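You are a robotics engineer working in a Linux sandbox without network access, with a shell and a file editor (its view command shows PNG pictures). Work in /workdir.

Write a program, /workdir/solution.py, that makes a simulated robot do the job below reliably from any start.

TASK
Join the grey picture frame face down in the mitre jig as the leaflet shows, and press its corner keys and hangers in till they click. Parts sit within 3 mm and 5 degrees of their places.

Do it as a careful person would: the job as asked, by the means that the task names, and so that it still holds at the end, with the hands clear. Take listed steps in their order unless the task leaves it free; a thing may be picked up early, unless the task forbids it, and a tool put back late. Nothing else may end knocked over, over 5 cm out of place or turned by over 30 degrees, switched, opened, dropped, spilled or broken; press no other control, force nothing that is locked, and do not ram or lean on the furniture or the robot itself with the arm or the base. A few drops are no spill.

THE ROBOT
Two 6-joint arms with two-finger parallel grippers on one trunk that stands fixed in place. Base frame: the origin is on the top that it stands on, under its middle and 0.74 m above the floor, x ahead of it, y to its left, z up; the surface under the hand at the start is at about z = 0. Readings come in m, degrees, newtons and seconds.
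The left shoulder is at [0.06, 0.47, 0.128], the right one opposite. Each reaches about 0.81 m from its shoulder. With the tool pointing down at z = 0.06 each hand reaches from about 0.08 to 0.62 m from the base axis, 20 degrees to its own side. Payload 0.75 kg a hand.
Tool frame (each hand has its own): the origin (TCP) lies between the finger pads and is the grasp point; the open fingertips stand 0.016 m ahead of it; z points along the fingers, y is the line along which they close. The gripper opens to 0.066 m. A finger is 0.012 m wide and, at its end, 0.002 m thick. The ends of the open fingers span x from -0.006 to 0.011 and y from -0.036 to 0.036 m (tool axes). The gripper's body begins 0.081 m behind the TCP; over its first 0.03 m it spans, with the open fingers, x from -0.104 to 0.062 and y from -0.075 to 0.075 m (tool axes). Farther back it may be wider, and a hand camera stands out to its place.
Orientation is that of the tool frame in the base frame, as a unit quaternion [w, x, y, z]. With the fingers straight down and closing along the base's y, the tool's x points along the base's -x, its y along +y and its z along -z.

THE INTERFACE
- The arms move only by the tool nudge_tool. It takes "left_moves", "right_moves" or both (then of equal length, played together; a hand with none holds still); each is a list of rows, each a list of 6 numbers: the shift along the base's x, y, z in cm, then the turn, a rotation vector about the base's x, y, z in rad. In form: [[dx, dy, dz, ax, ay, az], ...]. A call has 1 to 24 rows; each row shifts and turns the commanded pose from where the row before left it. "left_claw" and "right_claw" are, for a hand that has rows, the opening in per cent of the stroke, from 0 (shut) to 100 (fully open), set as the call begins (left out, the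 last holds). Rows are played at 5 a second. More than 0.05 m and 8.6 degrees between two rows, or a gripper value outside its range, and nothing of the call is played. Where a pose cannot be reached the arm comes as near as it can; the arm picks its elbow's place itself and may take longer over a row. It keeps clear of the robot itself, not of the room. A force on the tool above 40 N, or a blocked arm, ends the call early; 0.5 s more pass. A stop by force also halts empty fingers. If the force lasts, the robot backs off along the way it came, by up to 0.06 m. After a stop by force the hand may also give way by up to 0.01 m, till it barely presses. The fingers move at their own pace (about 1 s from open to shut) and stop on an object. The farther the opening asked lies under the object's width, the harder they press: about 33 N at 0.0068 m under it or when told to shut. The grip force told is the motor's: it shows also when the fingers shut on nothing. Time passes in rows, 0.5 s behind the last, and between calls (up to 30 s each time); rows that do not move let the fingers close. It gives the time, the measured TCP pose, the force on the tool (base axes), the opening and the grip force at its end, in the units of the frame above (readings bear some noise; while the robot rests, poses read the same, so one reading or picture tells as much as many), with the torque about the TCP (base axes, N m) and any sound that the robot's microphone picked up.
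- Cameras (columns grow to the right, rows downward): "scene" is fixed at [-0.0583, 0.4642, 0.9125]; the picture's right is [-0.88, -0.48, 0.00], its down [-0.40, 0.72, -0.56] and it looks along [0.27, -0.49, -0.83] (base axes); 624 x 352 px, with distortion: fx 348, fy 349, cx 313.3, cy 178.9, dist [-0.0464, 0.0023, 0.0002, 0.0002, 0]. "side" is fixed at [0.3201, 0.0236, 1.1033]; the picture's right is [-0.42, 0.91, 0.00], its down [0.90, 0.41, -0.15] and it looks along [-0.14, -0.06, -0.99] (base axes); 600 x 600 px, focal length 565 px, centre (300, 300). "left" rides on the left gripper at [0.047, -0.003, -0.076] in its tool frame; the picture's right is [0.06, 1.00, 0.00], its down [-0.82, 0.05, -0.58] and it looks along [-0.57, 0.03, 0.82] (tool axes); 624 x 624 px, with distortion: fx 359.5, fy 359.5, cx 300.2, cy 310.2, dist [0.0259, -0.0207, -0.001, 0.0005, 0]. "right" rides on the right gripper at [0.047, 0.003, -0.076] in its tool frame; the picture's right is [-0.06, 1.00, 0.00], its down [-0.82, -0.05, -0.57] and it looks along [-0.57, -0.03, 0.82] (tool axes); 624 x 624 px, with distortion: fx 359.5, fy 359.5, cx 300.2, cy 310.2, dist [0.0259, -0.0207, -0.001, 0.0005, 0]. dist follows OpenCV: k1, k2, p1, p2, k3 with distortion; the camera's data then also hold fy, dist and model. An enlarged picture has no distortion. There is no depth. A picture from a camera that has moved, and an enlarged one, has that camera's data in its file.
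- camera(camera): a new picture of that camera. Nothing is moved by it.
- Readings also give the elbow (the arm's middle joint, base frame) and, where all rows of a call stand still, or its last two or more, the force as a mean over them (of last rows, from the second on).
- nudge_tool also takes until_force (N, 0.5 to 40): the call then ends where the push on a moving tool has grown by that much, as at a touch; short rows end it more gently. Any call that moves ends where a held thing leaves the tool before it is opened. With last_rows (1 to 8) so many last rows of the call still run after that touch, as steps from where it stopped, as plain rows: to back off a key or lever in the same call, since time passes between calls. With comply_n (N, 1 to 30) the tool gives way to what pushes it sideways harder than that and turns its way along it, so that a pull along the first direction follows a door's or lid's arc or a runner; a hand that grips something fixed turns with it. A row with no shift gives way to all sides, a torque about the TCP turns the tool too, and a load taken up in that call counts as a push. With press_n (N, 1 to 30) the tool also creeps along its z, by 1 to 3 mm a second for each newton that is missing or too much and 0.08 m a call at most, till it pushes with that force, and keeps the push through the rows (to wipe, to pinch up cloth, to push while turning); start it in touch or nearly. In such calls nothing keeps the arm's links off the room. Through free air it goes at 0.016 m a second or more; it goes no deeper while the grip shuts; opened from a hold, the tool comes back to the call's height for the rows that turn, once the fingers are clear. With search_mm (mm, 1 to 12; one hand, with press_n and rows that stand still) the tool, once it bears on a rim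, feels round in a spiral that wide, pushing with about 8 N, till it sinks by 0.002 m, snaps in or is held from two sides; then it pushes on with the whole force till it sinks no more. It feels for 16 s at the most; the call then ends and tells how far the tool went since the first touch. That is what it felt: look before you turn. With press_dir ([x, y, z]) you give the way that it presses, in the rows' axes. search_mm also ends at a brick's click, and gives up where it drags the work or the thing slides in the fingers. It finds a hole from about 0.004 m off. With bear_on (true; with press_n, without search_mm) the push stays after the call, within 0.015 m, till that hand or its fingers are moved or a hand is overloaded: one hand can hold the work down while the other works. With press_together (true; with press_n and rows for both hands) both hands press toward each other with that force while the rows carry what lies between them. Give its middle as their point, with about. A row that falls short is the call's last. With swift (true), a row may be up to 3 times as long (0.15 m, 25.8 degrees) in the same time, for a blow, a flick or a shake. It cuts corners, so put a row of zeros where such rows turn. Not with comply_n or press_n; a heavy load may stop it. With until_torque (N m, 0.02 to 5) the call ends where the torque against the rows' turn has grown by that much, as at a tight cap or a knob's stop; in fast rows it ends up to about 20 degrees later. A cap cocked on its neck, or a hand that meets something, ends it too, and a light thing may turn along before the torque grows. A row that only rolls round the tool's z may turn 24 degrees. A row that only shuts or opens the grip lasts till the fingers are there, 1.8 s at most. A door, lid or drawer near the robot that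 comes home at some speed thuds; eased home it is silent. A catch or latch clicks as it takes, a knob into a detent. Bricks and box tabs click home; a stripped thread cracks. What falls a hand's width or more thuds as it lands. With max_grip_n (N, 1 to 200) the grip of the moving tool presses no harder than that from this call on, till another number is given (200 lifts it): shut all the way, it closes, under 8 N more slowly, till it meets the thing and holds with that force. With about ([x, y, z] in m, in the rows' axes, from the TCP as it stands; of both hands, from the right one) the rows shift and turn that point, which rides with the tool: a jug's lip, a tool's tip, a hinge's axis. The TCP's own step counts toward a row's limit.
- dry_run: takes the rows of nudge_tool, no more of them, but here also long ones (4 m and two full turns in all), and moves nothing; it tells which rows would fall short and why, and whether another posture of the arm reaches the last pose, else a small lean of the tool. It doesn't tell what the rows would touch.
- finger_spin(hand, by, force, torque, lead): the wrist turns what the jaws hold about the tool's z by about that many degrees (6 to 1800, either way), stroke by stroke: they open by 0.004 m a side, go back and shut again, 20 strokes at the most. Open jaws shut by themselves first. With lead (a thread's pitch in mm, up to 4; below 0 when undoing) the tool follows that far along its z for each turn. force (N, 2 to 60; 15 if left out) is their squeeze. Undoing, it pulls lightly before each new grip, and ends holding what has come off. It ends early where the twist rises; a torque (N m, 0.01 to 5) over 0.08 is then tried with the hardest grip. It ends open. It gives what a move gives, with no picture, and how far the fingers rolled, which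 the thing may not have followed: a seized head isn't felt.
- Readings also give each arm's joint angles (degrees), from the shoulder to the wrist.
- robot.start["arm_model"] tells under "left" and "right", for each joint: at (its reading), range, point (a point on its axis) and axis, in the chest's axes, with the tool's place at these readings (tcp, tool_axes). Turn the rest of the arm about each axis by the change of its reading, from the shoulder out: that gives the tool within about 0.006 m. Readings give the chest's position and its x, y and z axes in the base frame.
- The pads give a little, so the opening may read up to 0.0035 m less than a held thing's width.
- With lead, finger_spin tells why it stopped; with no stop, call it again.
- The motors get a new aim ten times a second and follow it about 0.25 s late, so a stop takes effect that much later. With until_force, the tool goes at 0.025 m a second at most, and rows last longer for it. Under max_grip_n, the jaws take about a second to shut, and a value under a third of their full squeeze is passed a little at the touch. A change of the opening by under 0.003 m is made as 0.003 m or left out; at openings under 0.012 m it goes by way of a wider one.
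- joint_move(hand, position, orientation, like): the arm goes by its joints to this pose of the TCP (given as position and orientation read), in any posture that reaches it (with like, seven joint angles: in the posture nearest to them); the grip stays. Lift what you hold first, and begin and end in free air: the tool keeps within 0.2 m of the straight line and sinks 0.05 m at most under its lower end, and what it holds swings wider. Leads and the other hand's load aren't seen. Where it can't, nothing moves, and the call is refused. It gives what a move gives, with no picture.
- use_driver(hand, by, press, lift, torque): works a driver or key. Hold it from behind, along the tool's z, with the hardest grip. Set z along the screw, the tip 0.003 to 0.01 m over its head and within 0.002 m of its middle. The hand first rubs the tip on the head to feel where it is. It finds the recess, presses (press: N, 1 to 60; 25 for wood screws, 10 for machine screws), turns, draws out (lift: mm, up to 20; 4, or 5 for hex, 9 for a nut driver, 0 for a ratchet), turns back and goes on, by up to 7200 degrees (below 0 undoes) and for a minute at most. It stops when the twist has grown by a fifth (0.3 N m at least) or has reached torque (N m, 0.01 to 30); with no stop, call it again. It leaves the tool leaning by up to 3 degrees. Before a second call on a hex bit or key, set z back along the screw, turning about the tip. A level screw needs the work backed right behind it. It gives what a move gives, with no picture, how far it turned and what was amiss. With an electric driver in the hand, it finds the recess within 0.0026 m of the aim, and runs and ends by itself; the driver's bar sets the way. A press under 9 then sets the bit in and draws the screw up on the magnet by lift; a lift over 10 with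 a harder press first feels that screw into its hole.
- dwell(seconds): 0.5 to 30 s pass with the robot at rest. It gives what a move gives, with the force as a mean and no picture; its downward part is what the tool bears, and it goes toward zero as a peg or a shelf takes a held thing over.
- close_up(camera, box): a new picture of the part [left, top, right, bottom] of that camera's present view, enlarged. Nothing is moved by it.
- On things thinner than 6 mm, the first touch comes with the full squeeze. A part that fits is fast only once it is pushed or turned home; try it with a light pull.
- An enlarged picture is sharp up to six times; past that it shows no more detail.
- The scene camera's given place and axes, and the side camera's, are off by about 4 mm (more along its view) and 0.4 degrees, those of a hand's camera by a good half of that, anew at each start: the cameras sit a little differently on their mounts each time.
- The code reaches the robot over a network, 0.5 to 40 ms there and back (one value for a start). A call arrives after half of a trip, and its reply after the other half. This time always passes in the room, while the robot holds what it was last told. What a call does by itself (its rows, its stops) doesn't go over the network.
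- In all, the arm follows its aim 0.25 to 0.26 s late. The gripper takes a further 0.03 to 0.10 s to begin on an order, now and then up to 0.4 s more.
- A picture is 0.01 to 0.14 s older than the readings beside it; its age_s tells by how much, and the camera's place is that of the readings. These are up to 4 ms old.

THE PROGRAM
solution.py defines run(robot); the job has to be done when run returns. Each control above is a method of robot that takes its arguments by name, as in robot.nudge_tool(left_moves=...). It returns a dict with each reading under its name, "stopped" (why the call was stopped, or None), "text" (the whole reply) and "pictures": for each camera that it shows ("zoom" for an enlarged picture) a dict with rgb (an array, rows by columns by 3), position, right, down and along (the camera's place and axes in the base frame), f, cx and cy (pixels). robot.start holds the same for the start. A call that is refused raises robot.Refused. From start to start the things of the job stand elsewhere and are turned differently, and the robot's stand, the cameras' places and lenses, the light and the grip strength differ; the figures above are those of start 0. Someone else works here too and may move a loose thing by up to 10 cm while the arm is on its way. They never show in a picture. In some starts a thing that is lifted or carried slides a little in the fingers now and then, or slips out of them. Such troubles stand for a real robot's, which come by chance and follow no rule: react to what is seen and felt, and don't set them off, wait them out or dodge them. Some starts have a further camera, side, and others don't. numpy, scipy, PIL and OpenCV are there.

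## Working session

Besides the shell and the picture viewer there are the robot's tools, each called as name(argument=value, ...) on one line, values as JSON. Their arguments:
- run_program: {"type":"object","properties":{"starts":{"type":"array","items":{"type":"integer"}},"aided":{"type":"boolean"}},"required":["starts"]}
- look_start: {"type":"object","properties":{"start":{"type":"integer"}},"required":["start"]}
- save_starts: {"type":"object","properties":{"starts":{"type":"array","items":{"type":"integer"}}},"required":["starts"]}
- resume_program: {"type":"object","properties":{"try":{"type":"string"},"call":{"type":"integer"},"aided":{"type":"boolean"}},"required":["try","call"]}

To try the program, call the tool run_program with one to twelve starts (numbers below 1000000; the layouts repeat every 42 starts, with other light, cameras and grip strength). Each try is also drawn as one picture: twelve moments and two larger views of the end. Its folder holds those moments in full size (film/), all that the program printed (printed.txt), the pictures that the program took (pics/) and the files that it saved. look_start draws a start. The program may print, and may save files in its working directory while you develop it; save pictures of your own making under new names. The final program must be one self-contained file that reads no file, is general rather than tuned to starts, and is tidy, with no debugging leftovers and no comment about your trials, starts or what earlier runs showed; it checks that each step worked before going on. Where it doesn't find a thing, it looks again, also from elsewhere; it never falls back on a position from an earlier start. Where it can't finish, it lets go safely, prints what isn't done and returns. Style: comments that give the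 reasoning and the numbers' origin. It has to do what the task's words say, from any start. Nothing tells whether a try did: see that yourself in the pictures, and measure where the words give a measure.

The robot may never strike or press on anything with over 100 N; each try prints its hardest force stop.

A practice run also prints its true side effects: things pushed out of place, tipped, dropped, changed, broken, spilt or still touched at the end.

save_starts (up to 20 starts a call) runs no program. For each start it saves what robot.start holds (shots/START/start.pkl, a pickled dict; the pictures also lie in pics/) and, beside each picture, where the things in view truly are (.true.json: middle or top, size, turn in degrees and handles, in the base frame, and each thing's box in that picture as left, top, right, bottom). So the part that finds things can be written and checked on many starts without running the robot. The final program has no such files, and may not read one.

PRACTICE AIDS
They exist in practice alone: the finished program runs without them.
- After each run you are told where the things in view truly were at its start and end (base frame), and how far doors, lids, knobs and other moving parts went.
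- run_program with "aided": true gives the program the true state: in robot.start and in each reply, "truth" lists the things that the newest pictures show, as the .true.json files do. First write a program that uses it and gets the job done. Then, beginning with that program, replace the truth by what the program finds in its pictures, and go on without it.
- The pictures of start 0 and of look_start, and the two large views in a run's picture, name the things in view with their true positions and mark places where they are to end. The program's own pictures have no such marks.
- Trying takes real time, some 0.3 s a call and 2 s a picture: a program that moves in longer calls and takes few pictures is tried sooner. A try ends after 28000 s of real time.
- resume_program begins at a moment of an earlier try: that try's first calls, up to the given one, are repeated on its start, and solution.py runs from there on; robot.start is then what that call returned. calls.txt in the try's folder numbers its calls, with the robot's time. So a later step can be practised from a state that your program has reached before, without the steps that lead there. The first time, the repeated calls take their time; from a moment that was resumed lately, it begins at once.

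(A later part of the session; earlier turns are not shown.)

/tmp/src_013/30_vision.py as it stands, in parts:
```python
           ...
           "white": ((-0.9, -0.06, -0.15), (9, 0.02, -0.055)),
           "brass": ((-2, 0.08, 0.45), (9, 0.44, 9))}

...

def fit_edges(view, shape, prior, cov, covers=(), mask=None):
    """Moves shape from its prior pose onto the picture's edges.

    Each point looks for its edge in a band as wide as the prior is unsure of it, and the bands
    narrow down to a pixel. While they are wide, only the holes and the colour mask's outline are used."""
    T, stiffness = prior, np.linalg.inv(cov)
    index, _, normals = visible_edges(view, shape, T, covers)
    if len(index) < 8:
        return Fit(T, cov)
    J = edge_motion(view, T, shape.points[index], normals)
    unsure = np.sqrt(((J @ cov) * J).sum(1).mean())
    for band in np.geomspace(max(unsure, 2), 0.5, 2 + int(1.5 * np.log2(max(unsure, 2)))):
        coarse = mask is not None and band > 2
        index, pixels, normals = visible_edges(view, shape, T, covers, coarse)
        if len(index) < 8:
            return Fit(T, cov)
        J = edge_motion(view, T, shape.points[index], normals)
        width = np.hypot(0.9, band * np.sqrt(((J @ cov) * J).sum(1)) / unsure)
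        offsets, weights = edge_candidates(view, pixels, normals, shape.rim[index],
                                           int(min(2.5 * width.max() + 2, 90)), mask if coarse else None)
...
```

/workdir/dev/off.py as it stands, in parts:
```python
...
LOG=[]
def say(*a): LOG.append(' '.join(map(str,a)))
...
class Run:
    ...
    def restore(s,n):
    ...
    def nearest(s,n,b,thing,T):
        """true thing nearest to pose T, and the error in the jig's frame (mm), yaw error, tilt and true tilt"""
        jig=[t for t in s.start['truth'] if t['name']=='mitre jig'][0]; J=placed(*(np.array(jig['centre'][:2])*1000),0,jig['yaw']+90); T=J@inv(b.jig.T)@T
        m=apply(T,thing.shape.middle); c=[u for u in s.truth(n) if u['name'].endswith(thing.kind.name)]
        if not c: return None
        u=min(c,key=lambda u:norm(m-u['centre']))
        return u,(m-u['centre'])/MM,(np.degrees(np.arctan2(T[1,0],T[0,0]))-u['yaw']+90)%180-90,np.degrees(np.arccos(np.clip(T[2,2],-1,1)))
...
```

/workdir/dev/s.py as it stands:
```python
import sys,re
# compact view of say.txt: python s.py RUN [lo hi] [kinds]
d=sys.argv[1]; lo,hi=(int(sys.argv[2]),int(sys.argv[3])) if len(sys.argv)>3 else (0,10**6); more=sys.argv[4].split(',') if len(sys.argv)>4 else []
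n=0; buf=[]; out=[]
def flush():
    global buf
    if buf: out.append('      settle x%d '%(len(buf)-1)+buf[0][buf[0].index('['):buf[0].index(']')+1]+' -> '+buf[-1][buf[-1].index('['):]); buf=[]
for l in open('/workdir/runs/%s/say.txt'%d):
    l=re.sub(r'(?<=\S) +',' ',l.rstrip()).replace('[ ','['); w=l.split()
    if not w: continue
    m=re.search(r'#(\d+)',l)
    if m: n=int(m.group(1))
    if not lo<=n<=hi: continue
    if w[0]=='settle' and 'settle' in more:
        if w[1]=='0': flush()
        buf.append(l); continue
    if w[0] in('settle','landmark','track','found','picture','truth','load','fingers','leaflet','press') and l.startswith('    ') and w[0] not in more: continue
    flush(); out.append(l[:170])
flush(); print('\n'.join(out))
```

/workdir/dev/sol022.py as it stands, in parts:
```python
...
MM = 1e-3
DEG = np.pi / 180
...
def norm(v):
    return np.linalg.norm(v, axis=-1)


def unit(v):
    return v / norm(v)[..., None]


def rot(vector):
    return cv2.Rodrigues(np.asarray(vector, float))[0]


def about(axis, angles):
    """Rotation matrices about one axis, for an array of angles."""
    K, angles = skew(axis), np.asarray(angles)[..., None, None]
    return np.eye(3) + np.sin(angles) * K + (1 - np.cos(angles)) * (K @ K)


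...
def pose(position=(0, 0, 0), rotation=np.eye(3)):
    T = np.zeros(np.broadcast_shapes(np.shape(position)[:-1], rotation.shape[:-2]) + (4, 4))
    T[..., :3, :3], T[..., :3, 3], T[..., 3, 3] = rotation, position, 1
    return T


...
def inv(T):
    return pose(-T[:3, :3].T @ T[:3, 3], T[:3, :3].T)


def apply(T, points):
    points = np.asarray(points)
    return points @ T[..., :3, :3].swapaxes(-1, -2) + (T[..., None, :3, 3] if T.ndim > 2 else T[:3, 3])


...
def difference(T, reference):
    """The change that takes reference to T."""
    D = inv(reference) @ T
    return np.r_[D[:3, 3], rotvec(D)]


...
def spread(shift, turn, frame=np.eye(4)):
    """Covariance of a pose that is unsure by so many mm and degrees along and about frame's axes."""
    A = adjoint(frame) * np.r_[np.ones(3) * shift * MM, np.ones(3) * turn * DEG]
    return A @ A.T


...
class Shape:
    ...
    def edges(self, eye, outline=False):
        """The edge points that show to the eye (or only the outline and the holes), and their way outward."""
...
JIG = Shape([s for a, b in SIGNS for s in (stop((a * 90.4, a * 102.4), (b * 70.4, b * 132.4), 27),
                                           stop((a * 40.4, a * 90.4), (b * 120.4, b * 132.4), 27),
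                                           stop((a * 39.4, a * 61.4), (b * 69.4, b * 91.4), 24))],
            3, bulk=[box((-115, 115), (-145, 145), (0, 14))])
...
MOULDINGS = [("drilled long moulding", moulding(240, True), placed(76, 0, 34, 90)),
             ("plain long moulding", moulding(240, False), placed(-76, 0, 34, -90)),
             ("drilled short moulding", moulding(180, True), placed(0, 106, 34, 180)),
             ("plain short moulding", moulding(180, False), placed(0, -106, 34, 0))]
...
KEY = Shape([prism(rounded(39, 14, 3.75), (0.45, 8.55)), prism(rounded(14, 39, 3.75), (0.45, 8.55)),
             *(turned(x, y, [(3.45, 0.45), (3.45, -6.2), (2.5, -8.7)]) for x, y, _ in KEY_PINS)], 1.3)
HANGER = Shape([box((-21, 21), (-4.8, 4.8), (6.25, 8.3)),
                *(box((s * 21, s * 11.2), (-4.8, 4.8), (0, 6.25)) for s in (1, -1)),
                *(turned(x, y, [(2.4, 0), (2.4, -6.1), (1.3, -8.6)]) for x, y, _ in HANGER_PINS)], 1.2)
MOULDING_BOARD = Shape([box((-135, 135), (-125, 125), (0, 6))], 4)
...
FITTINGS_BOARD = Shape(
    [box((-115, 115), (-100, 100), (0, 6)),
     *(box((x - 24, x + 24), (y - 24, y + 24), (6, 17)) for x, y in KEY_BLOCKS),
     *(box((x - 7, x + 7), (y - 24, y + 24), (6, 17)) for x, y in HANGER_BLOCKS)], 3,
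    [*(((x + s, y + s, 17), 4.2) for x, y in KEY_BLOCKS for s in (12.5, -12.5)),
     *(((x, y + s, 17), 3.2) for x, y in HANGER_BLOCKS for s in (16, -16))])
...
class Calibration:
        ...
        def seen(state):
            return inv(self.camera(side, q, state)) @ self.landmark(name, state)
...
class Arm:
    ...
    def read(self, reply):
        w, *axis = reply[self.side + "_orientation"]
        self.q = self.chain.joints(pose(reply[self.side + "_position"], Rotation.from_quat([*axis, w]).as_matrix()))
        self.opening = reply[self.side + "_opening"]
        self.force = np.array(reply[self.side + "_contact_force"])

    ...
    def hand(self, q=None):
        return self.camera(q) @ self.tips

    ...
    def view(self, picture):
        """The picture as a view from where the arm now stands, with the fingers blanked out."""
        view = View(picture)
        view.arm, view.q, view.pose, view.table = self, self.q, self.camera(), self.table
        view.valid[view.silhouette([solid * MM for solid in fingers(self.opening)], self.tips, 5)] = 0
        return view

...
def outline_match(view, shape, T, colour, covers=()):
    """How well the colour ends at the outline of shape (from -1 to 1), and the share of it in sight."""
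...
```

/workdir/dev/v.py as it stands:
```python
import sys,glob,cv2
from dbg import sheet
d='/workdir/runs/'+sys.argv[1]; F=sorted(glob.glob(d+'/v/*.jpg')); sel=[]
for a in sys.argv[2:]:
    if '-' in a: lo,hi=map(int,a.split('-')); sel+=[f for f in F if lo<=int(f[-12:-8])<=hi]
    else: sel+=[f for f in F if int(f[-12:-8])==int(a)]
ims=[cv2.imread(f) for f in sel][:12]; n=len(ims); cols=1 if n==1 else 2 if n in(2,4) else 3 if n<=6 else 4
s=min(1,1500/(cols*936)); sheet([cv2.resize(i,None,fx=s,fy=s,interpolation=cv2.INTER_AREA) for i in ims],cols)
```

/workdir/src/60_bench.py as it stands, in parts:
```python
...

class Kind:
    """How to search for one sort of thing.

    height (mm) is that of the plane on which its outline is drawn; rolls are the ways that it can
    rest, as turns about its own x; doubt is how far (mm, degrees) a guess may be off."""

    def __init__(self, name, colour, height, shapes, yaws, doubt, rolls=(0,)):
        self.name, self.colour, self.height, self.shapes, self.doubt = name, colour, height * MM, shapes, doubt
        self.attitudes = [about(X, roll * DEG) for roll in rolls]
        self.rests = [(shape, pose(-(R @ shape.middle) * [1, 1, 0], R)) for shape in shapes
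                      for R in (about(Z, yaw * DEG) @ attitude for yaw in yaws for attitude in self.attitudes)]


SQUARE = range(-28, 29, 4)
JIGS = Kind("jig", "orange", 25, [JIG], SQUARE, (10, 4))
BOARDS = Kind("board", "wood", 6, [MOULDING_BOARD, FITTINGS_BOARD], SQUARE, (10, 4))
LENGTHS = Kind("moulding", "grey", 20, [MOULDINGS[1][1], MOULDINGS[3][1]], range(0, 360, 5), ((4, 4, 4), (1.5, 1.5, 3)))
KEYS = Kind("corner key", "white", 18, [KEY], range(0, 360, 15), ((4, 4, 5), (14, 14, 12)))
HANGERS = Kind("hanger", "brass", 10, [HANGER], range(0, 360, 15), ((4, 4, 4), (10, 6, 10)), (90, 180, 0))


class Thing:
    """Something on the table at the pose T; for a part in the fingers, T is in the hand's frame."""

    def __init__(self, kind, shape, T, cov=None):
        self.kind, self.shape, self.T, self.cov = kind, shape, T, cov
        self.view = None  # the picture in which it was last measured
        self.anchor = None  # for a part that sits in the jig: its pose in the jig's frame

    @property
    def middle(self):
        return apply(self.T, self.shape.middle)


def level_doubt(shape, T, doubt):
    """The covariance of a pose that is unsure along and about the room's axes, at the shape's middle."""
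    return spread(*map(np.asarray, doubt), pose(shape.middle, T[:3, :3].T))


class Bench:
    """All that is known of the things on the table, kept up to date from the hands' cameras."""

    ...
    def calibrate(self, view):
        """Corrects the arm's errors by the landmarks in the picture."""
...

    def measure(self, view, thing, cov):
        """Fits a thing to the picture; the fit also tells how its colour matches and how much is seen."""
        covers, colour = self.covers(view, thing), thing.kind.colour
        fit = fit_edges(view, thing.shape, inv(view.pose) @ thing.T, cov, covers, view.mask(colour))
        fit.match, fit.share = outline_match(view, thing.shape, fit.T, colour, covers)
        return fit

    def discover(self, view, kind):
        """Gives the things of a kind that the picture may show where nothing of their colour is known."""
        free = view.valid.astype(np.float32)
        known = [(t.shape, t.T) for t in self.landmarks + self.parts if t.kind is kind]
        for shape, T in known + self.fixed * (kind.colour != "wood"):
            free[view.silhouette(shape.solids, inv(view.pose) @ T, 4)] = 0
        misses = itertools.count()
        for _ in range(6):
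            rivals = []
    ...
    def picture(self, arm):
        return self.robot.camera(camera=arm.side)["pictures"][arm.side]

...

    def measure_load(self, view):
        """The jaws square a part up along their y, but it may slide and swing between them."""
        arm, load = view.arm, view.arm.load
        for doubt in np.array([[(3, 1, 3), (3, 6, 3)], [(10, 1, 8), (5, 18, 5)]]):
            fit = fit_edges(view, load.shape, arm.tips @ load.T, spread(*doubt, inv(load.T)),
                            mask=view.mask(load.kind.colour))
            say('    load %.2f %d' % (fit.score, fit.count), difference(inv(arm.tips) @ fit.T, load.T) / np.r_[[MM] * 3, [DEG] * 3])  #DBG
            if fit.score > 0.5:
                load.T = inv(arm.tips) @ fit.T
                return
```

View /workdir/dev/m.png

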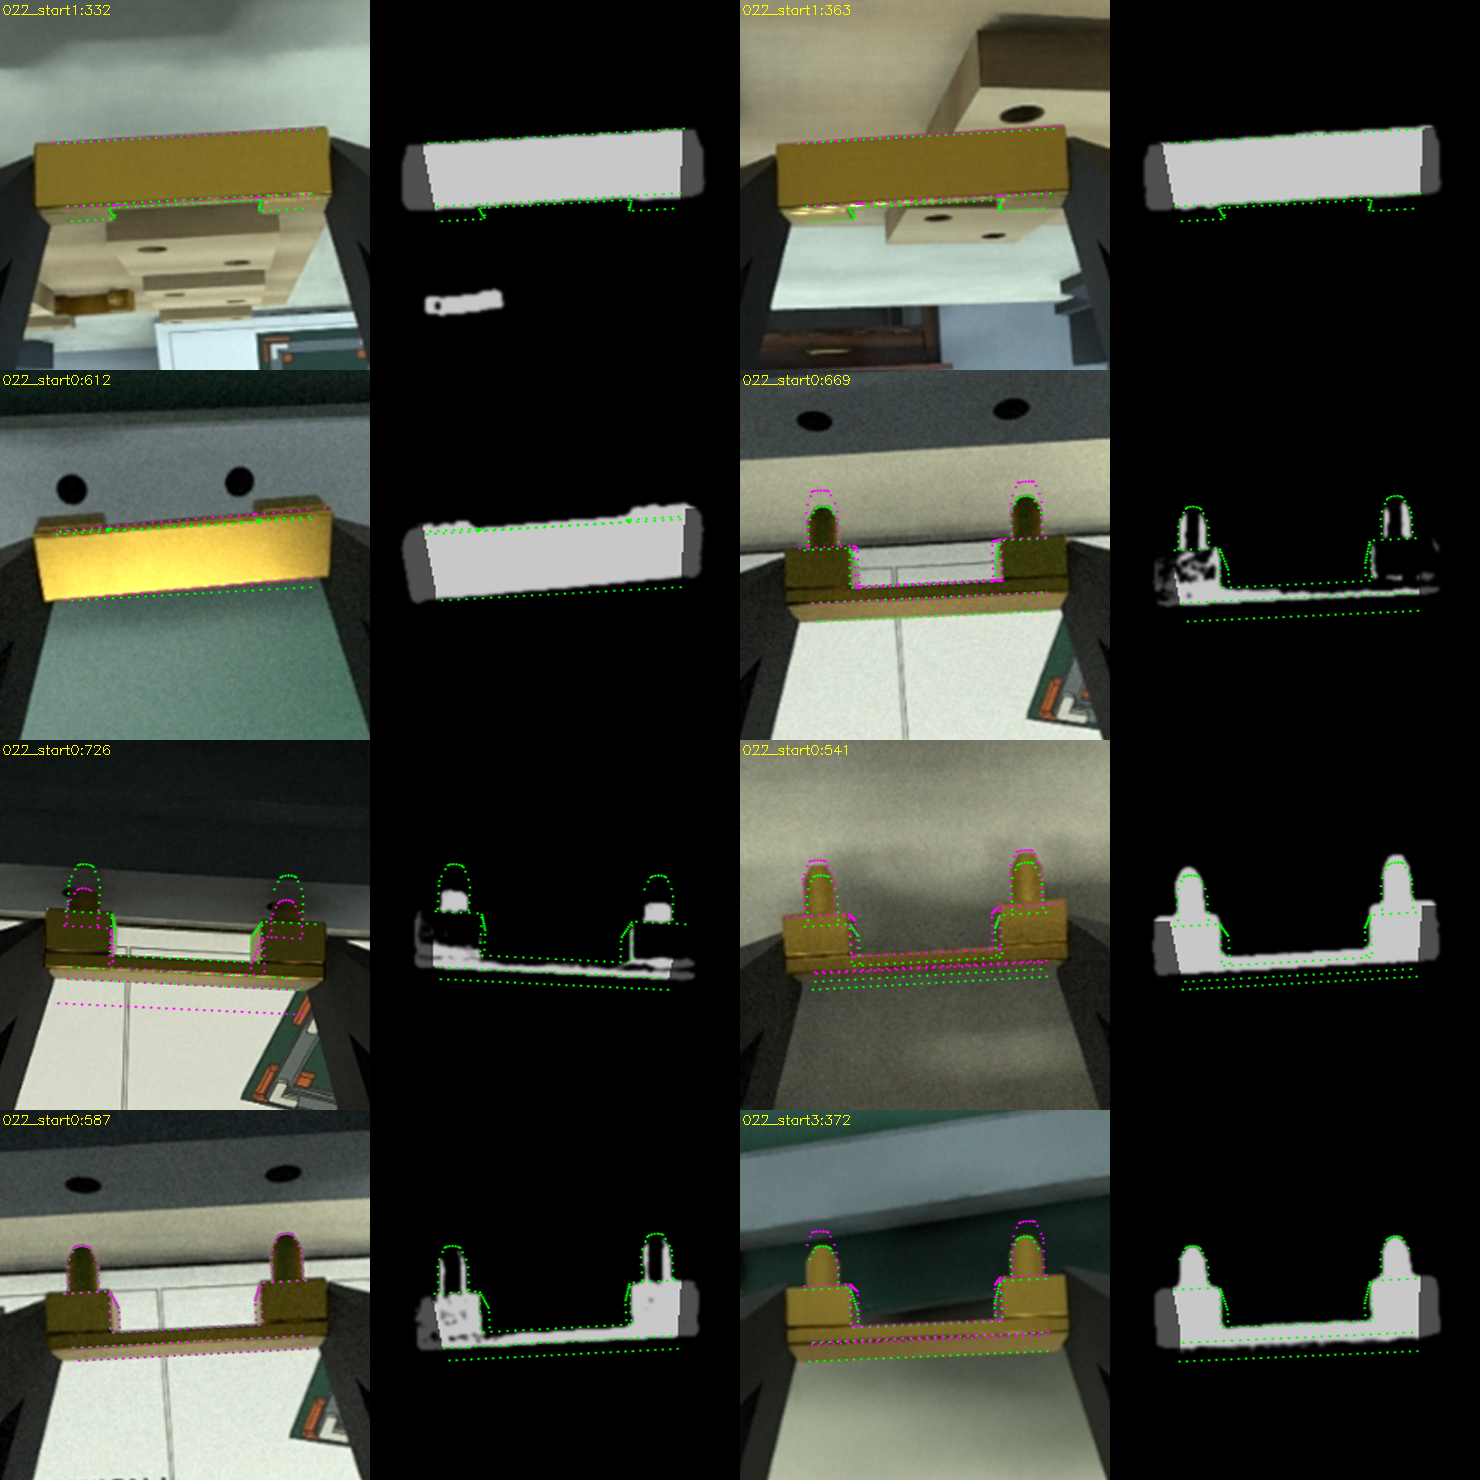

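```bash
cd /workdir; cp -r src src_022; python - <<'E'
p='src/30_vision.py'; s=open(p).read()
s=s.replace('"brass": ((-2, 0.08, 0.45), (9, 0.44, 9))','"brass": ((-2.2, 0.01, 0.45), (9, 0.44, 9))')
s=s.replace('''def fit_edges(view, shape, prior, cov, covers=(), mask=None):
    """Moves shape from its prior pose onto the picture's edges.

    Each point looks for its edge in a band as wide as the prior is unsure of it, and the bands
    narrow down to a pixel. While they are wide, only the holes and the colour mask's outline are used."""''','''def fit_edges(view, shape, prior, cov, covers=(), mask=None, widest=99):
    """Moves shape from its prior pose onto the picture's edges.

    Each point looks for its edge in a band as wide as the prior is unsure of it, and the bands
    narrow down to a pixel. While they are wide, only the holes and the colour mask's outline are used."""''')
s=s.replace('''    for band in np.geomspace(max(unsure, 2), 0.5, 2 + int(1.5 * np.log2(max(unsure, 2)))):''','''    widest = np.clip(unsure, 2, widest)
    for band in np.geomspace(widest, 0.5, 2 + int(1.5 * np.log2(widest))):''')
s+='''

def best_fit(view, shape, covers, tries):
    """Fits from several beginnings (handicap, prior, covariance, mask, widest band), the likeliest first.

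    Highlights and dark faces can mislead a free fit, so it has to win by its handicap."""
    fits = []
    for handicap, prior, cov, mask, widest in tries:
        if fits and max(fit.score for _, fit in fits) > 0.85 - handicap:
            break
        fit = fit_edges(view, shape, prior, cov, covers, mask, widest)
        fits.append((fit.score - handicap, fit))
    say('     tries', ' '.join('%.2f' % fit.score for _, fit in fits))  #DBG
    return max(fits, key=lambda pair: pair[0])[1]
'''
open(p,'w').write(s)
p='src/60_bench.py'; s=open(p).read()
a=s.index('class Kind:'); b=s.index('class Thing:')
s=s[:a]+'''class Kind:
    """How to search for one sort of thing.

    height (mm) is that of the plane on which its outline is drawn; attitudes are the ways that it can
    rest, as rotation vectors in degrees; doubt is how far (mm, degrees) a guess may be off."""

    def __init__(self, name, colour, height, shapes, yaws, doubt, attitudes=(0 * X,)):
        self.name, self.colour, self.height, self.shapes, self.doubt = name, colour, height * MM, shapes, doubt
        self.attitudes = [rot(turn * DEG) for turn in attitudes]
        self.rests = [(shape, pose(-(R @ shape.middle) * [1, 1, 0], R)) for shape in shapes
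                      for R in (about(Z, yaw * DEG) @ attitude for yaw in yaws for attitude in self.attitudes)]


SQUARE = range(-28, 29, 4)
JIGS = Kind("jig", "orange", 25, [JIG], SQUARE, (10, 4))
BOARDS = Kind("board", "wood", 6, [MOULDING_BOARD, FITTINGS_BOARD], SQUARE, (10, 4))
LENGTHS = Kind("moulding", "grey", 20, [MOULDINGS[1][1], MOULDINGS[3][1]], range(0, 360, 5), ((4, 4, 4), (1.5, 1.5, 3)))
# A key that isn't in holes rests on its pins and its corner, tipped by 18 degrees.
KEYS = Kind("corner key", "white", 18, [KEY], range(0, 360, 15), ((4, 4, 5), (14, 14, 12)), (18 * unit(X - Y), 0 * X))
HANGERS = Kind("hanger", "brass", 10, [HANGER], range(0, 360, 15), ((4, 4, 4), (10, 6, 10)), (90 * X, 180 * X, 0 * X))


'''+s[b:]
s=s.replace('''        return apply(self.T, self.shape.middle)

''','''        return apply(self.T, self.shape.middle)

    def resting(self):
        """The poses within 25 degrees in which it would rest on a level surface, the nearest first."""
        ups = [self.T[:3, :3] @ side * R[2] @ np.ones(3) if False else self.T[:3, :3] @ (side * R[2])
               for R in self.kind.attitudes for side in ((1,) if abs(R[2, 2]) > 0.5 else (1, -1))]
        return [pose(self.middle, rot(np.cross(up, Z) / np.sinc(np.arccos(min(up[2], 1)) / np.pi)) @ self.T[:3, :3])
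                @ pose(-self.shape.middle) for up in sorted(ups, key=lambda up: -up[2]) if up[2] > np.cos(25 * DEG)]

'''.replace("self.T[:3, :3] @ side * R[2] @ np.ones(3) if False else ",""),1)
a=s.index('    def measure(self, view, thing, cov):'); b=s.index('    def discover(')
s=s[:a]+'''    def measure(self, view, thing, cov):
        """Fits a thing to the picture, resting flat if it can be; the fit also tells how its colour
        matches and how much of it is seen."""
        covers, mask, back = self.covers(view, thing), view.mask(thing.kind.colour), inv(view.pose)
        flat = np.linalg.inv(np.linalg.inv(cov) + np.linalg.inv(level_doubt(thing.shape, thing.T, (99, (0.4, 0.4, 99)))))
        tries = [(0, back @ T, flat, *how) for T in thing.resting() for how in ((mask, 99), (None, 4))]
        if thing.anchor is None:
            tries.append((0.1, back @ thing.T, cov + level_doubt(thing.shape, thing.T, (0, (3, 3, 0))), mask, 99))
        fit = best_fit(view, thing.shape, covers, tries)
        fit.match, fit.share = outline_match(view, thing.shape, fit.T, thing.kind.colour, covers)
        return fit

'''+s[b:]
a=s.index('    def measure_load(self, view):')
s=s[:a]+'''    def measure_load(self, view):
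        """The jaws square a part up along their y, but it may slide and swing between them."""
        arm, load = view.arm, view.arm.load
        mask = view.mask(load.kind.colour)
        fit = best_fit(view, load.shape, self.covers(view, load), [
            (handicap, arm.tips @ load.T, spread(*np.array(doubt), inv(load.T)), *how) for handicap, doubt, *how in (
                (0, [(1, 0.5, 1), (1, 1.5, 1)], None, 3), (0.03, [(2, 1, 2), (1.5, 1.5, 1.5)], None, 7),
                (0.06, [(4, 1, 4), (2, 1, 2)], mask, 99), (0.12, [(3, 1, 3), (3, 7, 3)], mask, 99),
                (0.2, [(10, 1, 8), (5, 18, 5)], mask, 99))])
        say('    load %.2f %d' % (fit.score, fit.count), difference(inv(arm.tips) @ fit.T, load.T) / np.r_[[MM] * 3, [DEG] * 3])  #DBG
        if fit.score > 0.5:
            load.T = inv(arm.tips) @ fit.T
        return fit.score > 0.5
'''
open(p,'w').write(s)
E
cd dev; cat > t_load.py <<'E'
from off import *
import sys
for name in sys.argv[2:]:
    r=Run(name); prev=None
    for n,x in r.snaps.items():
        if not x['load']: prev=None
        if x['load'] and x['load']['shape'] in eval(sys.argv[1]):
            b,arm=r.restore(n); view=arm.view(r.picture(n))
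            if prev is not None: arm.load.T=prev
            T0=arm.load.T; LOG.clear(); b.measure_load(view); tr=[l[11:] for l in LOG if 'tries' in l]; b.calibrate(view)
            got=r.nearest(n,b,arm.load,arm.hand()@arm.load.T)
            ok=got and norm(got[1])<20
            print(name[-2:],n,'*' if prev is None else ' ','chg',difference(arm.load.T,T0)/np.r_[[MM]*3,[DEG]*3],*(('err',got[1],'dy %.1f tilt %.0f/%d'%(got[2],got[3],got[0]['tilt'])) if ok else ()),*tr)
            prev=arm.load.T
E
python t_load.py '[5]' 022_start0 022_start1 | cut -c1-130 | sed 's/  */ /g' | awk 'NR<48 || (NR>57 && NR<72)'
```

```text
t0 519 * chg [-0.1 0.9 1.5 -1.3 -0.4 1.3] err [ 1.1 -0.8 -0.4] dy 0.1 tilt 88/90 0.87
t0 523 chg [-0.1 -4.1 -0.1 -2.0 -0.0 -0.2] err [ 1.0 -0.5 -1.6] dy -0.1 tilt 88/89 0.75 0.75 0.75
t0 541 * chg [-0.1 1.2 -1.1 -0.6 -0.1 0.0] err [ 1.0 0.2 -0.9] dy 0.3 tilt 89/90 0.66 0.62 0.67 0.64
t0 544 chg [ 0.1 0.3 0.0 0.4 0.1 -0.3] err [-0.6 -0.2 0.4] dy -0.5 tilt 83/83 0.74 0.74 0.73
t0 566 * chg [-0.1 -0.9 -0.2 5.7 0.3 0.3] err [ 0.6 -0.7 -2.9] dy -0.1 tilt 96/90 0.67 0.67 0.64 0.68
t0 568 chg [-0.0 -0.2 -0.0 0.0 0.1 -0.3] err [ 0.8 -0.2 -2.7] dy 0.2 tilt 90/84 0.65 0.65 0.65 0.65 0.58
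t0 583 * chg [-0.1 0.4 0.4 -4.6 -0.3 0.4] err [ 0.9 -0.5 -1.4] dy 0.1 tilt 89/90 0.79 0.79 0.79
t0 587 chg [ 0.0 0.2 0.1 0.1 0.2 -0.4] err [-0.2 -1.1 -0.2] dy 0.3 tilt 1/2 0.85
t0 590 chg [-0.0 -0.1 -0.1 -0.9 0.1 -0.2] err [-0.1 -1.0 -0.2] dy -0.2 tilt 1/1 0.82
t0 596 chg [ 0.2 0.8 0.2 1.3 -0.5 1.6] err [-0.5 -0.9 -0.5] dy 1.2 tilt 2/3 0.84
t0 612 * chg [-0.2 -0.8 2.2 1.3 -0.9 1.5] err [-2.4 -0.8 0.1] dy 1.6 tilt 17/1 0.92
t0 615 chg [-0.0 0.0 -3.1 0.2 -0.4 -0.5] err [ 1.0 -2.4 -2.5] dy -0.4 tilt 3/18 0.88
t0 617 chg [ 0.0 -0.1 -0.0 -0.3 -0.1 0.1] err [ 0.5 -2.5 -3.1] dy 0.1 tilt 2/17 0.89
t0 627 chg [ 0.1 0.1 0.4 0.5 -0.1 -0.1] err [-0.3 -2.8 -2.7] dy -0.1 tilt 1/16 0.93
t0 648 * chg [ 0.0 -0.4 1.6 -6.7 0.2 1.0] err [-0.1 0.4 0.4] dy 0.5 tilt 89/89 0.64 0.82
t0 650 chg [-0.0 0.2 0.0 -0.8 -0.4 0.6] err [ 0.1 -0.6 -0.3] dy -0.3 tilt 90/90 0.80 0.80
t0 666 * chg [-0.0 -0.9 0.5 -9.6 -0.5 -0.0] err [-0.5 -0.4 -0.1] dy -0.3 tilt 90/90 0.79 0.64
t0 669 chg [ 0.0 0.3 0.1 -0.3 0.2 -0.2] err [ 0.2 -0.9 -0.6] dy 0.5 tilt 0/1 0.83
t0 673 chg [ 0.0 0.0 -0.0 -1.2 -0.0 -0.2] err [ 0.9 -0.6 -0.8] dy -0.4 tilt 22/20 0.87
t0 677 chg [ 0.0 -0.4 -0.1 -0.5 -0.1 0.1] err [ 2.2 -0.8 -1.3] dy -0.1 tilt 19/17 0.86
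t0 697 * chg [-0.1 2.2 -0.1 0.3 -0.3 -0.3] 0.42 0.82
t0 700 chg [-0.0 -0.1 0.4 1.0 0.2 -0.1] 0.78 0.78 0.78
t0 717 * chg [-0.0 -0.8 0.9 0.8 -0.8 -0.4] 0.91
t0 719 chg [ 0.0 -0.3 -1.0 -1.1 0.4 -0.2] 0.88
t0 722 chg [ 0.0 -0.4 0.0 -0.4 -0.1 -0.1] 0.88
t0 726 chg [ 0.1 -0.1 -0.0 0.7 -0.3 -0.9] err [-0.2 0.8 -0.7] dy -1.0 tilt 1/1 0.84
t0 728 chg [-0.1 0.4 -0.0 0.2 0.2 0.5] err [-0.4 0.4 -0.9] dy -1.3 tilt 1/1 0.85
t0 731 chg [-0.0 0.1 0.0 -0.3 -0.0 0.3] err [-0.0 1.1 -0.6] dy -1.2 tilt 0/2 0.87
t0 741 chg [ 0.1 -1.4 0.2 -0.4 -0.4 -1.5] err [-0.7 0.9 -0.4] dy -2.0 tilt 1/2 0.84
t0 743 chg [-0.1 1.1 -0.2 0.4 0.2 0.9] err [-0.0 1.6 8.8] dy -1.0 tilt 1/2 0.84
t0 745 chg [-0.0 0.2 -0.0 -0.2 0.1 0.3] err [0.9 0.1 9.7] dy -0.3 tilt 1/2 0.87
t0 748 chg [ 0.1 -0.8 0.1 -0.1 -0.2 -0.9] err [-1.6 0.1 0.9] dy -0.7 tilt 1/2 0.85
t0 750 chg [-0.1 0.5 -0.1 0.6 0.1 0.7] err [-0.0 1.0 -0.5] dy -1.1 tilt 1/2 0.83
t0 753 chg [-0.0 0.4 -0.0 -0.4 0.2 0.3] err [ 0.3 0.6 -0.4] dy -1.0 tilt 0/2 0.87
t0 756 chg [-0.0 -0.0 -0.0 0.2 -0.0 0.1] err [ 0.3 0.9 -0.6] dy -1.1 tilt 0/2 0.87
t0 762 chg [ 0.0 -0.2 0.0 0.3 -0.1 0.2] err [-0.6 -0.1 -0.7] dy -0.5 tilt 1/3 0.83
t0 764 chg [-0.0 0.2 -0.0 0.1 0.1 -0.1] err [ 0.1 -0.6 -1.6] dy -0.7 tilt 1/3 0.86
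t0 767 chg [ 0.0 -0.2 0.1 -0.7 0.0 -0.4] err [ 1.0 -0.7 -1.0] dy -1.3 tilt 1/2 0.85
t0 772 chg [ 0.2 -1.6 0.4 -1.2 -0.3 -1.4] err [-1.1 -0.3 -0.4] dy -2.5 tilt 2/3 0.86
t0 774 chg [-0.2 1.4 -0.2 0.6 0.2 1.2] err [1.2 0.3 9.0] dy -1.2 tilt 2/3 0.85
t0 777 chg [-0.0 0.3 -0.1 1.0 0.2 0.6] err [0.2 1.1 8.0] dy -0.3 tilt 1/3 0.85
t0 785 chg [ 0.1 -0.6 0.1 -0.8 -0.3 -0.8] err [ 0.3 0.2 -1.0] dy -1.3 tilt 1/2 0.86
t0 802 * chg [-0.3 -0.6 1.1 -2.2 0.4 1.2] err [-1.8 -0.5 0.4] dy 1.5 tilt 17/0 0.89
t0 805 chg [ 0.3 0.3 -0.2 0.7 0.6 0.0] err [-2.1 -0.7 -0.3] dy 0.8 tilt 11/20 0.89
t0 808 chg [ 0.1 -0.2 -0.5 -0.8 1.2 -0.3] err [-2.2 -0.8 -1.8] dy 0.3 tilt 14/20 0.91
t0 814 chg [-0.1 -0.4 1.5 -0.5 -0.2 -1.0] err [-1.6 -0.5 -1.8] dy -0.2 tilt 8/16 0.95
t0 816 chg [-0.2 0.0 0.4 0.0 0.0 -0.0] err [ 0.2 -2.6 11.1] dy -0.3 tilt 8/16 0.92
t1 313 * chg [-0.0 0.4 0.5 -0.5 0.0 -0.2] err [ 0.9 -0.6 0.0] dy 0.6 tilt 107/106 0.76 0.77 0.76
t1 316 chg [-0.0 0.1 -0.1 -0.6 -0.0 0.0] err [ 1.1 0.3 -0.0] dy -0.3 tilt 89/90 0.77 0.78 0.77
t1 332 * chg [-0.1 0.7 1.5 1.1 -0.4 0.1] err [ 0.6 0.5 -0.4] dy -0.3 tilt 90/90 0.84
t1 335 chg [ 0.1 0.3 1.6 -1.9 0.6 -0.1] err [ 0.2 -0.6 -2.0] dy -0.4 tilt 15/17 0.76 0.61 0.72
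t1 342 chg [-0.0 0.1 -0.3 2.3 0.3 -0.2] err [-0.1 -1.1 -2.0] dy 0.1 tilt 21/21 0.81 0.86
t1 346 chg [-0.1 0.2 0.4 -0.1 0.1 0.0] err [ 0.3 -1.2 -1.2] dy -0.0 tilt 21/20 0.81 0.83
t1 363 * chg [0.5 0.2 0.7 0.9 0.3 0.4] err [0.6 0.0 0.1] dy 0.9 tilt 92/90 0.84
t1 366 chg [-0.3 0.1 1.4 -3.1 0.5 -0.2] err [ 0.1 -0.4 -1.4] dy 0.4 tilt 14/16 0.79 0.77
t1 368 chg [-0.2 0.0 0.0 0.4 -0.1 0.1] err [-0.3 -0.4 0.5] dy -0.3 tilt 15/16 0.81 0.73
t1 373 chg [ 0.0 0.2 0.2 1.4 -0.4 0.1] err [-0.4 -0.6 0.7] dy -0.1 tilt 18/18 0.82 0.83
t1 375 chg [ 0.0 -0.2 -0.3 -0.6 -0.5 0.1] err [ 0.1 -0.1 0.6] dy -0.2 tilt 17/18 0.83
t1 384 chg [ 0.7 -1.5 -2.7 -4.4 -0.2 0.3] err [ 0.8 -0.1 -3.7] dy 0.4 tilt 16/24 0.83
t1 395 chg [-1.4 -0.5 -2.3 -0.0 0.0 -0.1] err [ 1.1 -1.6 -4.9] dy 0.1 tilt 14/23 0.82 0.81
t1 397 chg [-1.2 0.1 -0.0 0.5 0.3 -0.0] err [ 1.3 -2.6 -5.6] dy 0.3 tilt 14/23 0.79 0.79
```

```bash
cd /workdir/dev; python s.py 022_start0 731 751 landmark,track,settle | cut -c1-150 | grep -v "hanger\|key"; python v.py 022_start0 731-750
```

```text
      settle x8 [-0.6 0.3 -2.2 0.0 0.0 0.2] -> [-0.1 -0.2 -0.6 0.5 0.2 -0.3] 0.5 [-1.1 -0.3 2.3]
      settle x1 [-0.1 -0.1 -8.1 0.5 0.2 -0.3] -> [0.4 -0.3 0.2 -0.1 0.6 0.6] 0.0 [1.0 -7.6 2.8]
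    landmark jig 0.00 0 [0.0 0.0 0.0 0.0 0.0 0.0]
    landmark board 0.00 0 [0.0 0.0 0.0 0.0 0.0 0.0]
    landmark board 0.00 0 [0.0 0.0 0.0 0.0 0.0 0.0]
    track moulding A [364.2 -26.2 24.0] 0.71/0.27/0.38 [1.7 -0.4 -0.1 1.3 -0.0 -0.0]
  inserted [5.8 3.1 1.9]
    landmark jig 0.00 0 [0.0 0.0 0.0 0.0 0.0 0.0]
    landmark board 0.00 0 [0.0 0.0 0.0 0.0 0.0 0.0]
    landmark board 0.00 0 [0.0 0.0 0.0 0.0 0.0 0.0]
    track moulding A [364.2 -26.2 24.0] 0.71/0.25/0.54 [1.2 -1.5 -0.2 -0.1 0.0 0.1]
      settle x1 [1.4 0.5 0.9 -0.0 0.7 0.6] -> [-0.1 -0.3 -0.1 0.2 0.4 0.2] 0.2 [-3.2 15.1 0.8]
    landmark jig 0.00 0 [0.0 0.0 0.0 0.0 0.0 0.0]
    landmark board 0.00 0 [0.0 0.0 0.0 0.0 0.0 0.0]
    landmark board 0.00 0 [0.0 0.0 0.0 0.0 0.0 0.0]
    track moulding A [364.2 -26.2 24.0] 0.71/0.26/0.55 [1.3 -1.0 -0.8 0.2 -0.1 0.1]
      settle x1 [-0.2 -1.0 -2.2 0.5 0.3 0.2] -> [0.3 -0.3 -1.7 0.8 0.1 0.3] 0.3 [-2.8 12.9 0.7]
      settle x1 [0.3 -0.2 -9.2 0.8 0.1 0.3] -> [-0.1 0.8 -0.8 0.1 0.3 -0.3] 0.0 [1.0 -2.9 4.5]
    landmark jig 0.00 0 [0.0 0.0 0.0 0.0 0.0 0.0]
    landmark board 0.00 0 [0.0 0.0 0.0 0.0 0.0 0.0]
    landmark board 0.00 0 [0.0 0.0 0.0 0.0 0.0 0.0]
    track moulding A [364.2 -26.2 24.0] 0.67/0.08/0.46 [1.1 0.4 -0.2 -1.1 0.1 -0.0]
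  inserted [2.6 7.1 24.6]
    landmark jig 0.00 0 [0.0 0.0 0.0 0.0 0.0 0.0]
    landmark board 0.00 0 [0.0 0.0 0.0 0.0 0.0 0.0]
    landmark board 0.00 0 [0.0 0.0 0.0 0.0 0.0 0.0]
    track moulding A [364.2 -26.2 24.0] 0.73/0.26/0.53 [1.2 0.1 -0.5 0.3 -0.0 -0.0]
    landmark jig 0.00 0 [0.0 0.0 0.0 0.0 0.0 0.0]
    landmark board 0.00 0 [0.0 0.0 0.0 0.0 0.0 0.0]
    landmark board 0.00 0 [0.0 0.0 0.0 0.0 0.0 0.0]
    track moulding A [364.2 -26.2 24.0] 0.76/0.30/0.49 [1.5 0.0 -0.8 0.5 0.1 -0.1]
```

View /workdir/dev/m.png

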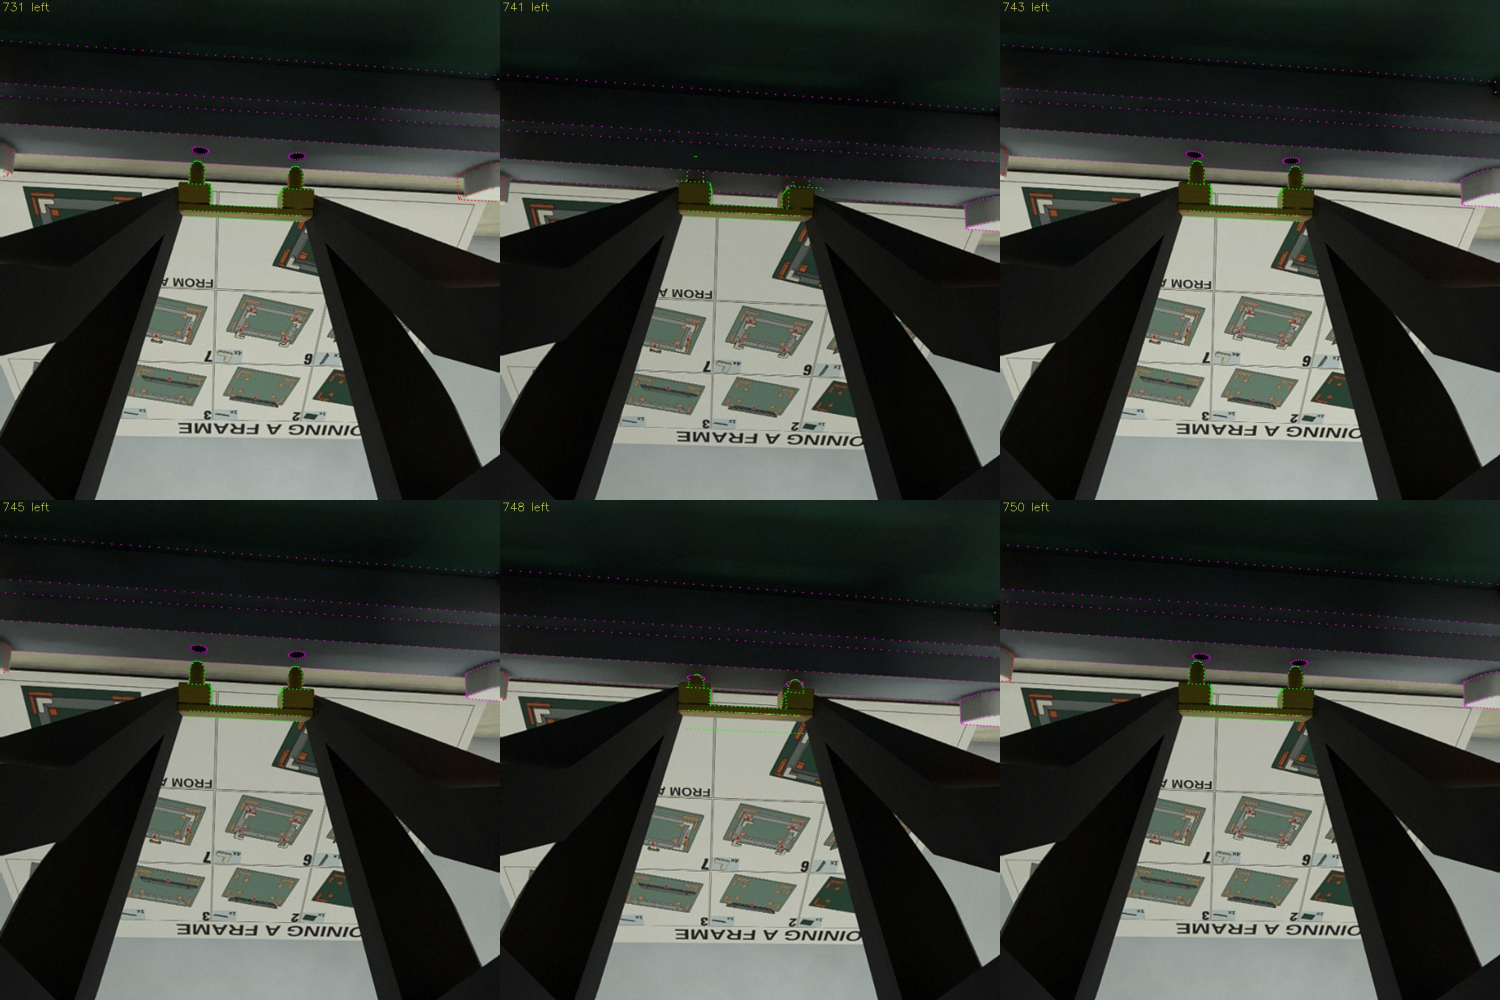

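```bash
cd /workdir/dev; python t_load.py '[4]' 022_start0 022_start3 | cut -c1-130 | sed 's/  */ /g' | awk 'NR<75' | cut -d' ' -f1-30 | sed 's/\[ /[/g'
```

```text
t0 160 * chg [0.4 -0.0 1.0 -0.5 0.2 -0.5] err [0.9 -0.1 -0.2] dy -0.0 tilt 1/0 0.83
t0 163 chg [0.5 -0.0 -2.3 -0.4 -3.4 0.3] err [0.3 0.4 -0.2] dy 0.2 tilt 3/4 0.86
t0 168 chg [0.1 -0.0 -0.2 -0.0 -0.3 0.1] err [0.2 0.4 -0.6] dy 0.3 tilt 0/1 0.85
t0 170 chg [0.0 -0.0 -0.0 0.1 -0.0 -0.0] err [0.1 0.0 -0.3] dy 0.2 tilt 1/2 0.87
t0 199 * chg [-0.2 -0.6 -0.9 -0.7 0.0 -0.3] err [-0.0 -1.1 -0.0] dy 0.5 tilt 17/17 0.69 0.70 0.62 0.63
t0 202 chg [-0.1 -0.3 0.1 -0.8 0.2 -0.1] err [0.6 -0.3 0.0] dy -0.3 tilt 7/7 0.85
t0 205 chg [-0.2 -0.2 -0.6 -0.2 -0.1 -0.4] err [0.0 -0.4 -0.8] dy -0.4 tilt 1/2 0.86
t0 208 chg [0.0 -0.2 0.7 -1.2 0.0 0.0] err [0.2 -0.2 -0.6] dy -0.4 tilt 1/1 0.92
t0 222 * chg [0.5 -0.1 1.0 -0.0 0.1 0.3] err [-0.2 0.6 0.4] dy 0.3 tilt 2/2 0.83
t0 225 chg [0.0 -0.1 0.3 0.0 0.4 0.2] err [0.3 -2.5 0.7] dy 0.2 tilt 0/2 0.79 0.79 0.79
t0 228 chg [0.3 0.1 0.1 0.1 -0.5 -0.2] err [-0.1 -2.8 0.7] dy -0.2 tilt 0/2 0.80 0.80
t0 232 chg [0.6 0.7 -0.7 0.7 -1.9 -1.2] err [0.1 -3.6 1.5] dy -0.6 tilt 1/1 0.83
t0 234 chg [-0.2 0.0 -0.0 0.2 0.2 -0.0] err [0.2 -2.5 1.2] dy 0.3 tilt 2/1 0.82
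t0 243 chg [-0.2 0.3 -0.8 0.7 -0.6 -0.5] err [0.5 -2.4 0.6] dy -0.5 tilt 1/0 0.89
t0 254 chg [1.3 0.1 -2.3 1.0 -5.4 0.0] err [0.3 -3.4 0.8] dy 0.0 tilt 5/4 0.67 0.83
t0 256 chg [-0.0 -0.0 -0.1 0.2 -0.1 0.0] err [-0.8 -2.4 0.8] dy 0.2 tilt 5/4 0.84
t0 258 chg [1.0 -0.1 -0.5 -0.3 -2.2 0.2] err [0.0 -4.0 1.5] dy 0.0 tilt 3/2 0.86
t0 267 chg [-0.2 -0.3 0.2 -1.9 0.3 0.3] err [0.1 -3.8 0.7] dy -0.4 tilt 4/4 0.85
t0 269 chg [0.5 0.1 0.1 0.8 -0.5 0.0] err [-0.1 -4.3 1.8] dy -0.1 tilt 5/3 0.78 0.79
t0 273 chg [-0.9 -0.3 -0.4 -0.2 1.0 0.6] err [-1.9 0.0 -1.0] dy -0.3 tilt 8/8 0.77 0.77 0.42
t0 296 * chg [0.2 0.3 0.9 -0.1 0.1 -0.6] err [1.2 -0.5 -2.7] dy -0.1 tilt 18/19 0.76 0.51 0.77
t0 298 chg [0.5 -0.1 0.6 0.6 -0.8 0.4] err [-0.0 -1.1 -0.8] dy 0.1 tilt 4/4 0.78 0.56 0.65
t0 316 * chg [-0.2 -1.0 -0.1 -0.9 0.8 -0.1] err [0.9 -0.5 -0.1] dy 0.3 tilt 18/19 0.83
t0 319 chg [-0.2 -0.0 -0.5 0.5 -0.2 -0.1] err [0.7 -0.5 -0.6] dy -0.9 tilt 10/10 0.83
t0 322 chg [0.2 -0.2 -0.0 -0.6 -0.7 0.1] err [0.1 0.1 -0.1] dy -0.5 tilt 1/1 0.91
t0 332 chg [0.0 -0.1 -0.1 -0.0 -0.1 -0.1] err [0.5 0.1 -0.5] dy -0.1 tilt 1/1 0.92
t0 359 * chg [0.4 -0.0 1.4 -1.5 -2.9 -0.0] err [0.1 0.1 -1.7] dy 0.7 tilt 19/19 0.77 0.78 0.82
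t0 362 chg [-0.4 0.1 -0.2 0.7 2.1 -0.2] err [0.4 0.0 -0.5] dy 0.6 tilt 3/4 0.91
t0 364 chg [-0.1 -0.0 -0.2 0.4 0.2 0.1] err [0.4 -0.4 -0.2] dy -0.2 tilt 0/1 0.93
t0 366 chg [-0.1 -0.1 0.2 0.0 0.7 0.2] err [0.9 0.3 -0.5] dy 0.2 tilt 1/1 0.94
t0 393 * chg [-1.5 -0.0 -0.1 -1.1 0.3 0.1] err [0.0 -0.3 -0.1] dy 0.7 tilt 19/19 0.68 0.68 0.44 0.47
t0 395 chg [0.4 -0.0 0.2 1.0 -0.1 0.0] err [0.2 -2.0 -0.7] dy -0.1 tilt 0/1 0.79 0.78
t0 400 chg [0.2 0.1 0.2 0.2 -0.1 -0.3] err [-0.5 -2.5 0.7] dy 0.2 tilt 0/1 0.83
t0 411 chg [0.0 -0.0 -0.2 0.1 -0.5 0.1] err [0.0 -2.7 0.9] dy -0.4 tilt 1/2 0.84
t0 413 chg [-0.0 0.0 -0.1 0.5 0.1 0.1] err [-0.0 -3.0 0.8] dy -0.2 tilt 2/2 0.82
t0 418 chg [-0.0 -0.0 0.3 -0.6 0.5 -0.1] err [0.0 -2.7 1.0] dy 0.4 tilt 1/1 0.82 0.69
t0 429 chg [0.4 -0.2 0.5 -0.9 -0.5 0.2] err [-0.1 -1.6 0.0] dy 0.5 tilt 10/11 0.83
t0 431 chg [-0.0 -0.0 0.0 -0.2 0.3 0.1] err [-0.8 -1.1 0.3] dy 0.5 tilt 10/11 0.82 0.82
t0 436 chg [0.4 0.2 -0.6 0.7 -1.5 -0.4] err [0.2 -1.8 0.7] dy -0.3 tilt 2/1 0.89
t0 447 chg [1.4 -0.2 -3.1 0.0 -7.0 0.4] err [-0.4 -0.9 0.2] dy -0.6 tilt 2/3 0.90
t0 449 chg [-0.0 0.0 -0.1 0.3 -0.0 0.0] err [-0.3 -1.1 0.5] dy -0.5 tilt 2/3 0.78 0.78 0.44
t0 452 chg [-1.1 1.1 1.5 0.5 3.3 -1.7] err [1.8 -1.8 0.8] dy -2.6 tilt 26/27 0.68 0.69 0.41 0.36
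t0 476 * chg [-0.6 0.2 0.6 0.0 0.4 -0.5] err [-0.2 -0.6 -0.9] dy 0.0 tilt 18/19 0.91
t0 479 chg [0.1 -0.0 -0.4 0.3 0.0 0.1] err [-0.1 0.1 -0.5] dy 0.3 tilt 1/2 0.91
t0 481 chg [0.0 -0.0 -0.1 0.1 -0.1 0.0] err [-0.8 -0.2 -1.4] dy -0.3 tilt 0/1 0.91
t0 488 chg [-0.4 -0.1 1.4 0.5 3.2 0.3] err [-0.7 0.3 -1.1] dy 0.1 tilt 3/2 0.90
t3 155 * chg [-0.2 0.2 1.6 -1.0 1.8 -0.2] err [0.4 -0.9 0.4] dy 0.2 tilt 13/13 0.85
t3 159 chg [-0.3 0.0 0.1 -0.6 0.0 -0.2] err [-0.0 0.3 -0.2] dy -0.6 tilt 9/10 0.83
t3 164 chg [-0.0 -0.2 -0.3 -0.4 0.1 -0.1] err [0.6 0.1 -1.0] dy -0.0 tilt 1/0 0.88
t3 169 chg [0.2 -0.1 -0.1 -0.2 0.1 0.3] err [0.5 -0.0 -0.9] dy -0.4 tilt 1/1 0.89
t3 201 * chg [-0.0 -0.6 0.2 0.5 -0.2 -0.2] err [0.5 0.2 -0.4] dy -0.1 tilt 1/0 0.84
t3 204 chg [-0.2 -0.1 0.4 -0.6 0.2 0.1] err [-0.9 -0.5 -0.0] dy -0.3 tilt 11/9 0.86
t3 209 chg [0.1 -0.0 0.3 0.1 0.5 0.2] err [-0.0 -0.0 -0.7] dy 0.7 tilt 0/2 0.86
t3 215 chg [0.0 -0.0 0.2 -0.2 0.0 0.0] err [-0.6 0.1 -0.2] dy 0.2 tilt 1/2 0.89
t3 241 * chg [0.8 0.1 -0.6 0.2 0.0 -0.3] err [-0.4 0.5 1.1] dy 0.3 tilt 0/0 0.88
t3 244 chg [0.6 -0.0 0.4 -0.3 -2.4 0.1] err [-0.5 -0.6 1.0] dy 0.4 tilt 6/9 0.87
t3 249 chg [0.1 -0.1 -0.1 -0.4 -0.5 0.2] err [-0.2 -1.0 1.0] dy 0.4 tilt 1/3 0.79 0.80
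t3 251 chg [0.2 0.0 0.1 0.4 -0.7 -0.1] err [-0.9 -0.7 0.6] dy 0.4 tilt 1/3 0.82
t3 277 * chg [1.0 0.0 1.5 0.5 -2.3 0.2] err [0.8 0.3 0.2] dy -0.5 tilt 20/19 0.77 0.78 0.78
t3 279 chg [-0.4 0.1 -0.2 0.0 0.6 -0.2] err [-1.3 -1.2 1.7] dy 0.0 tilt 0/1 0.77 0.77 0.43
t3 304 * chg [0.1 1.1 1.0 -0.8 -0.2 -0.1] err [-0.1 -1.3 -0.8] dy 0.4 tilt 20/20 0.83
t3 307 chg [0.3 0.2 -0.1 0.9 -1.6 0.5] err [0.3 -0.4 0.2] dy 0.8 tilt 6/7 0.75 0.77 0.78
t3 313 chg [0.0 0.3 -0.1 1.2 -0.6 -0.1] err [-0.3 -0.4 1.1] dy -0.2 tilt 1/3 0.80 0.72
t3 318 chg [-0.0 0.0 0.4 -0.4 -0.2 -0.1] err [-0.1 -0.6 0.9] dy -0.1 tilt 1/4 0.81 0.80
```

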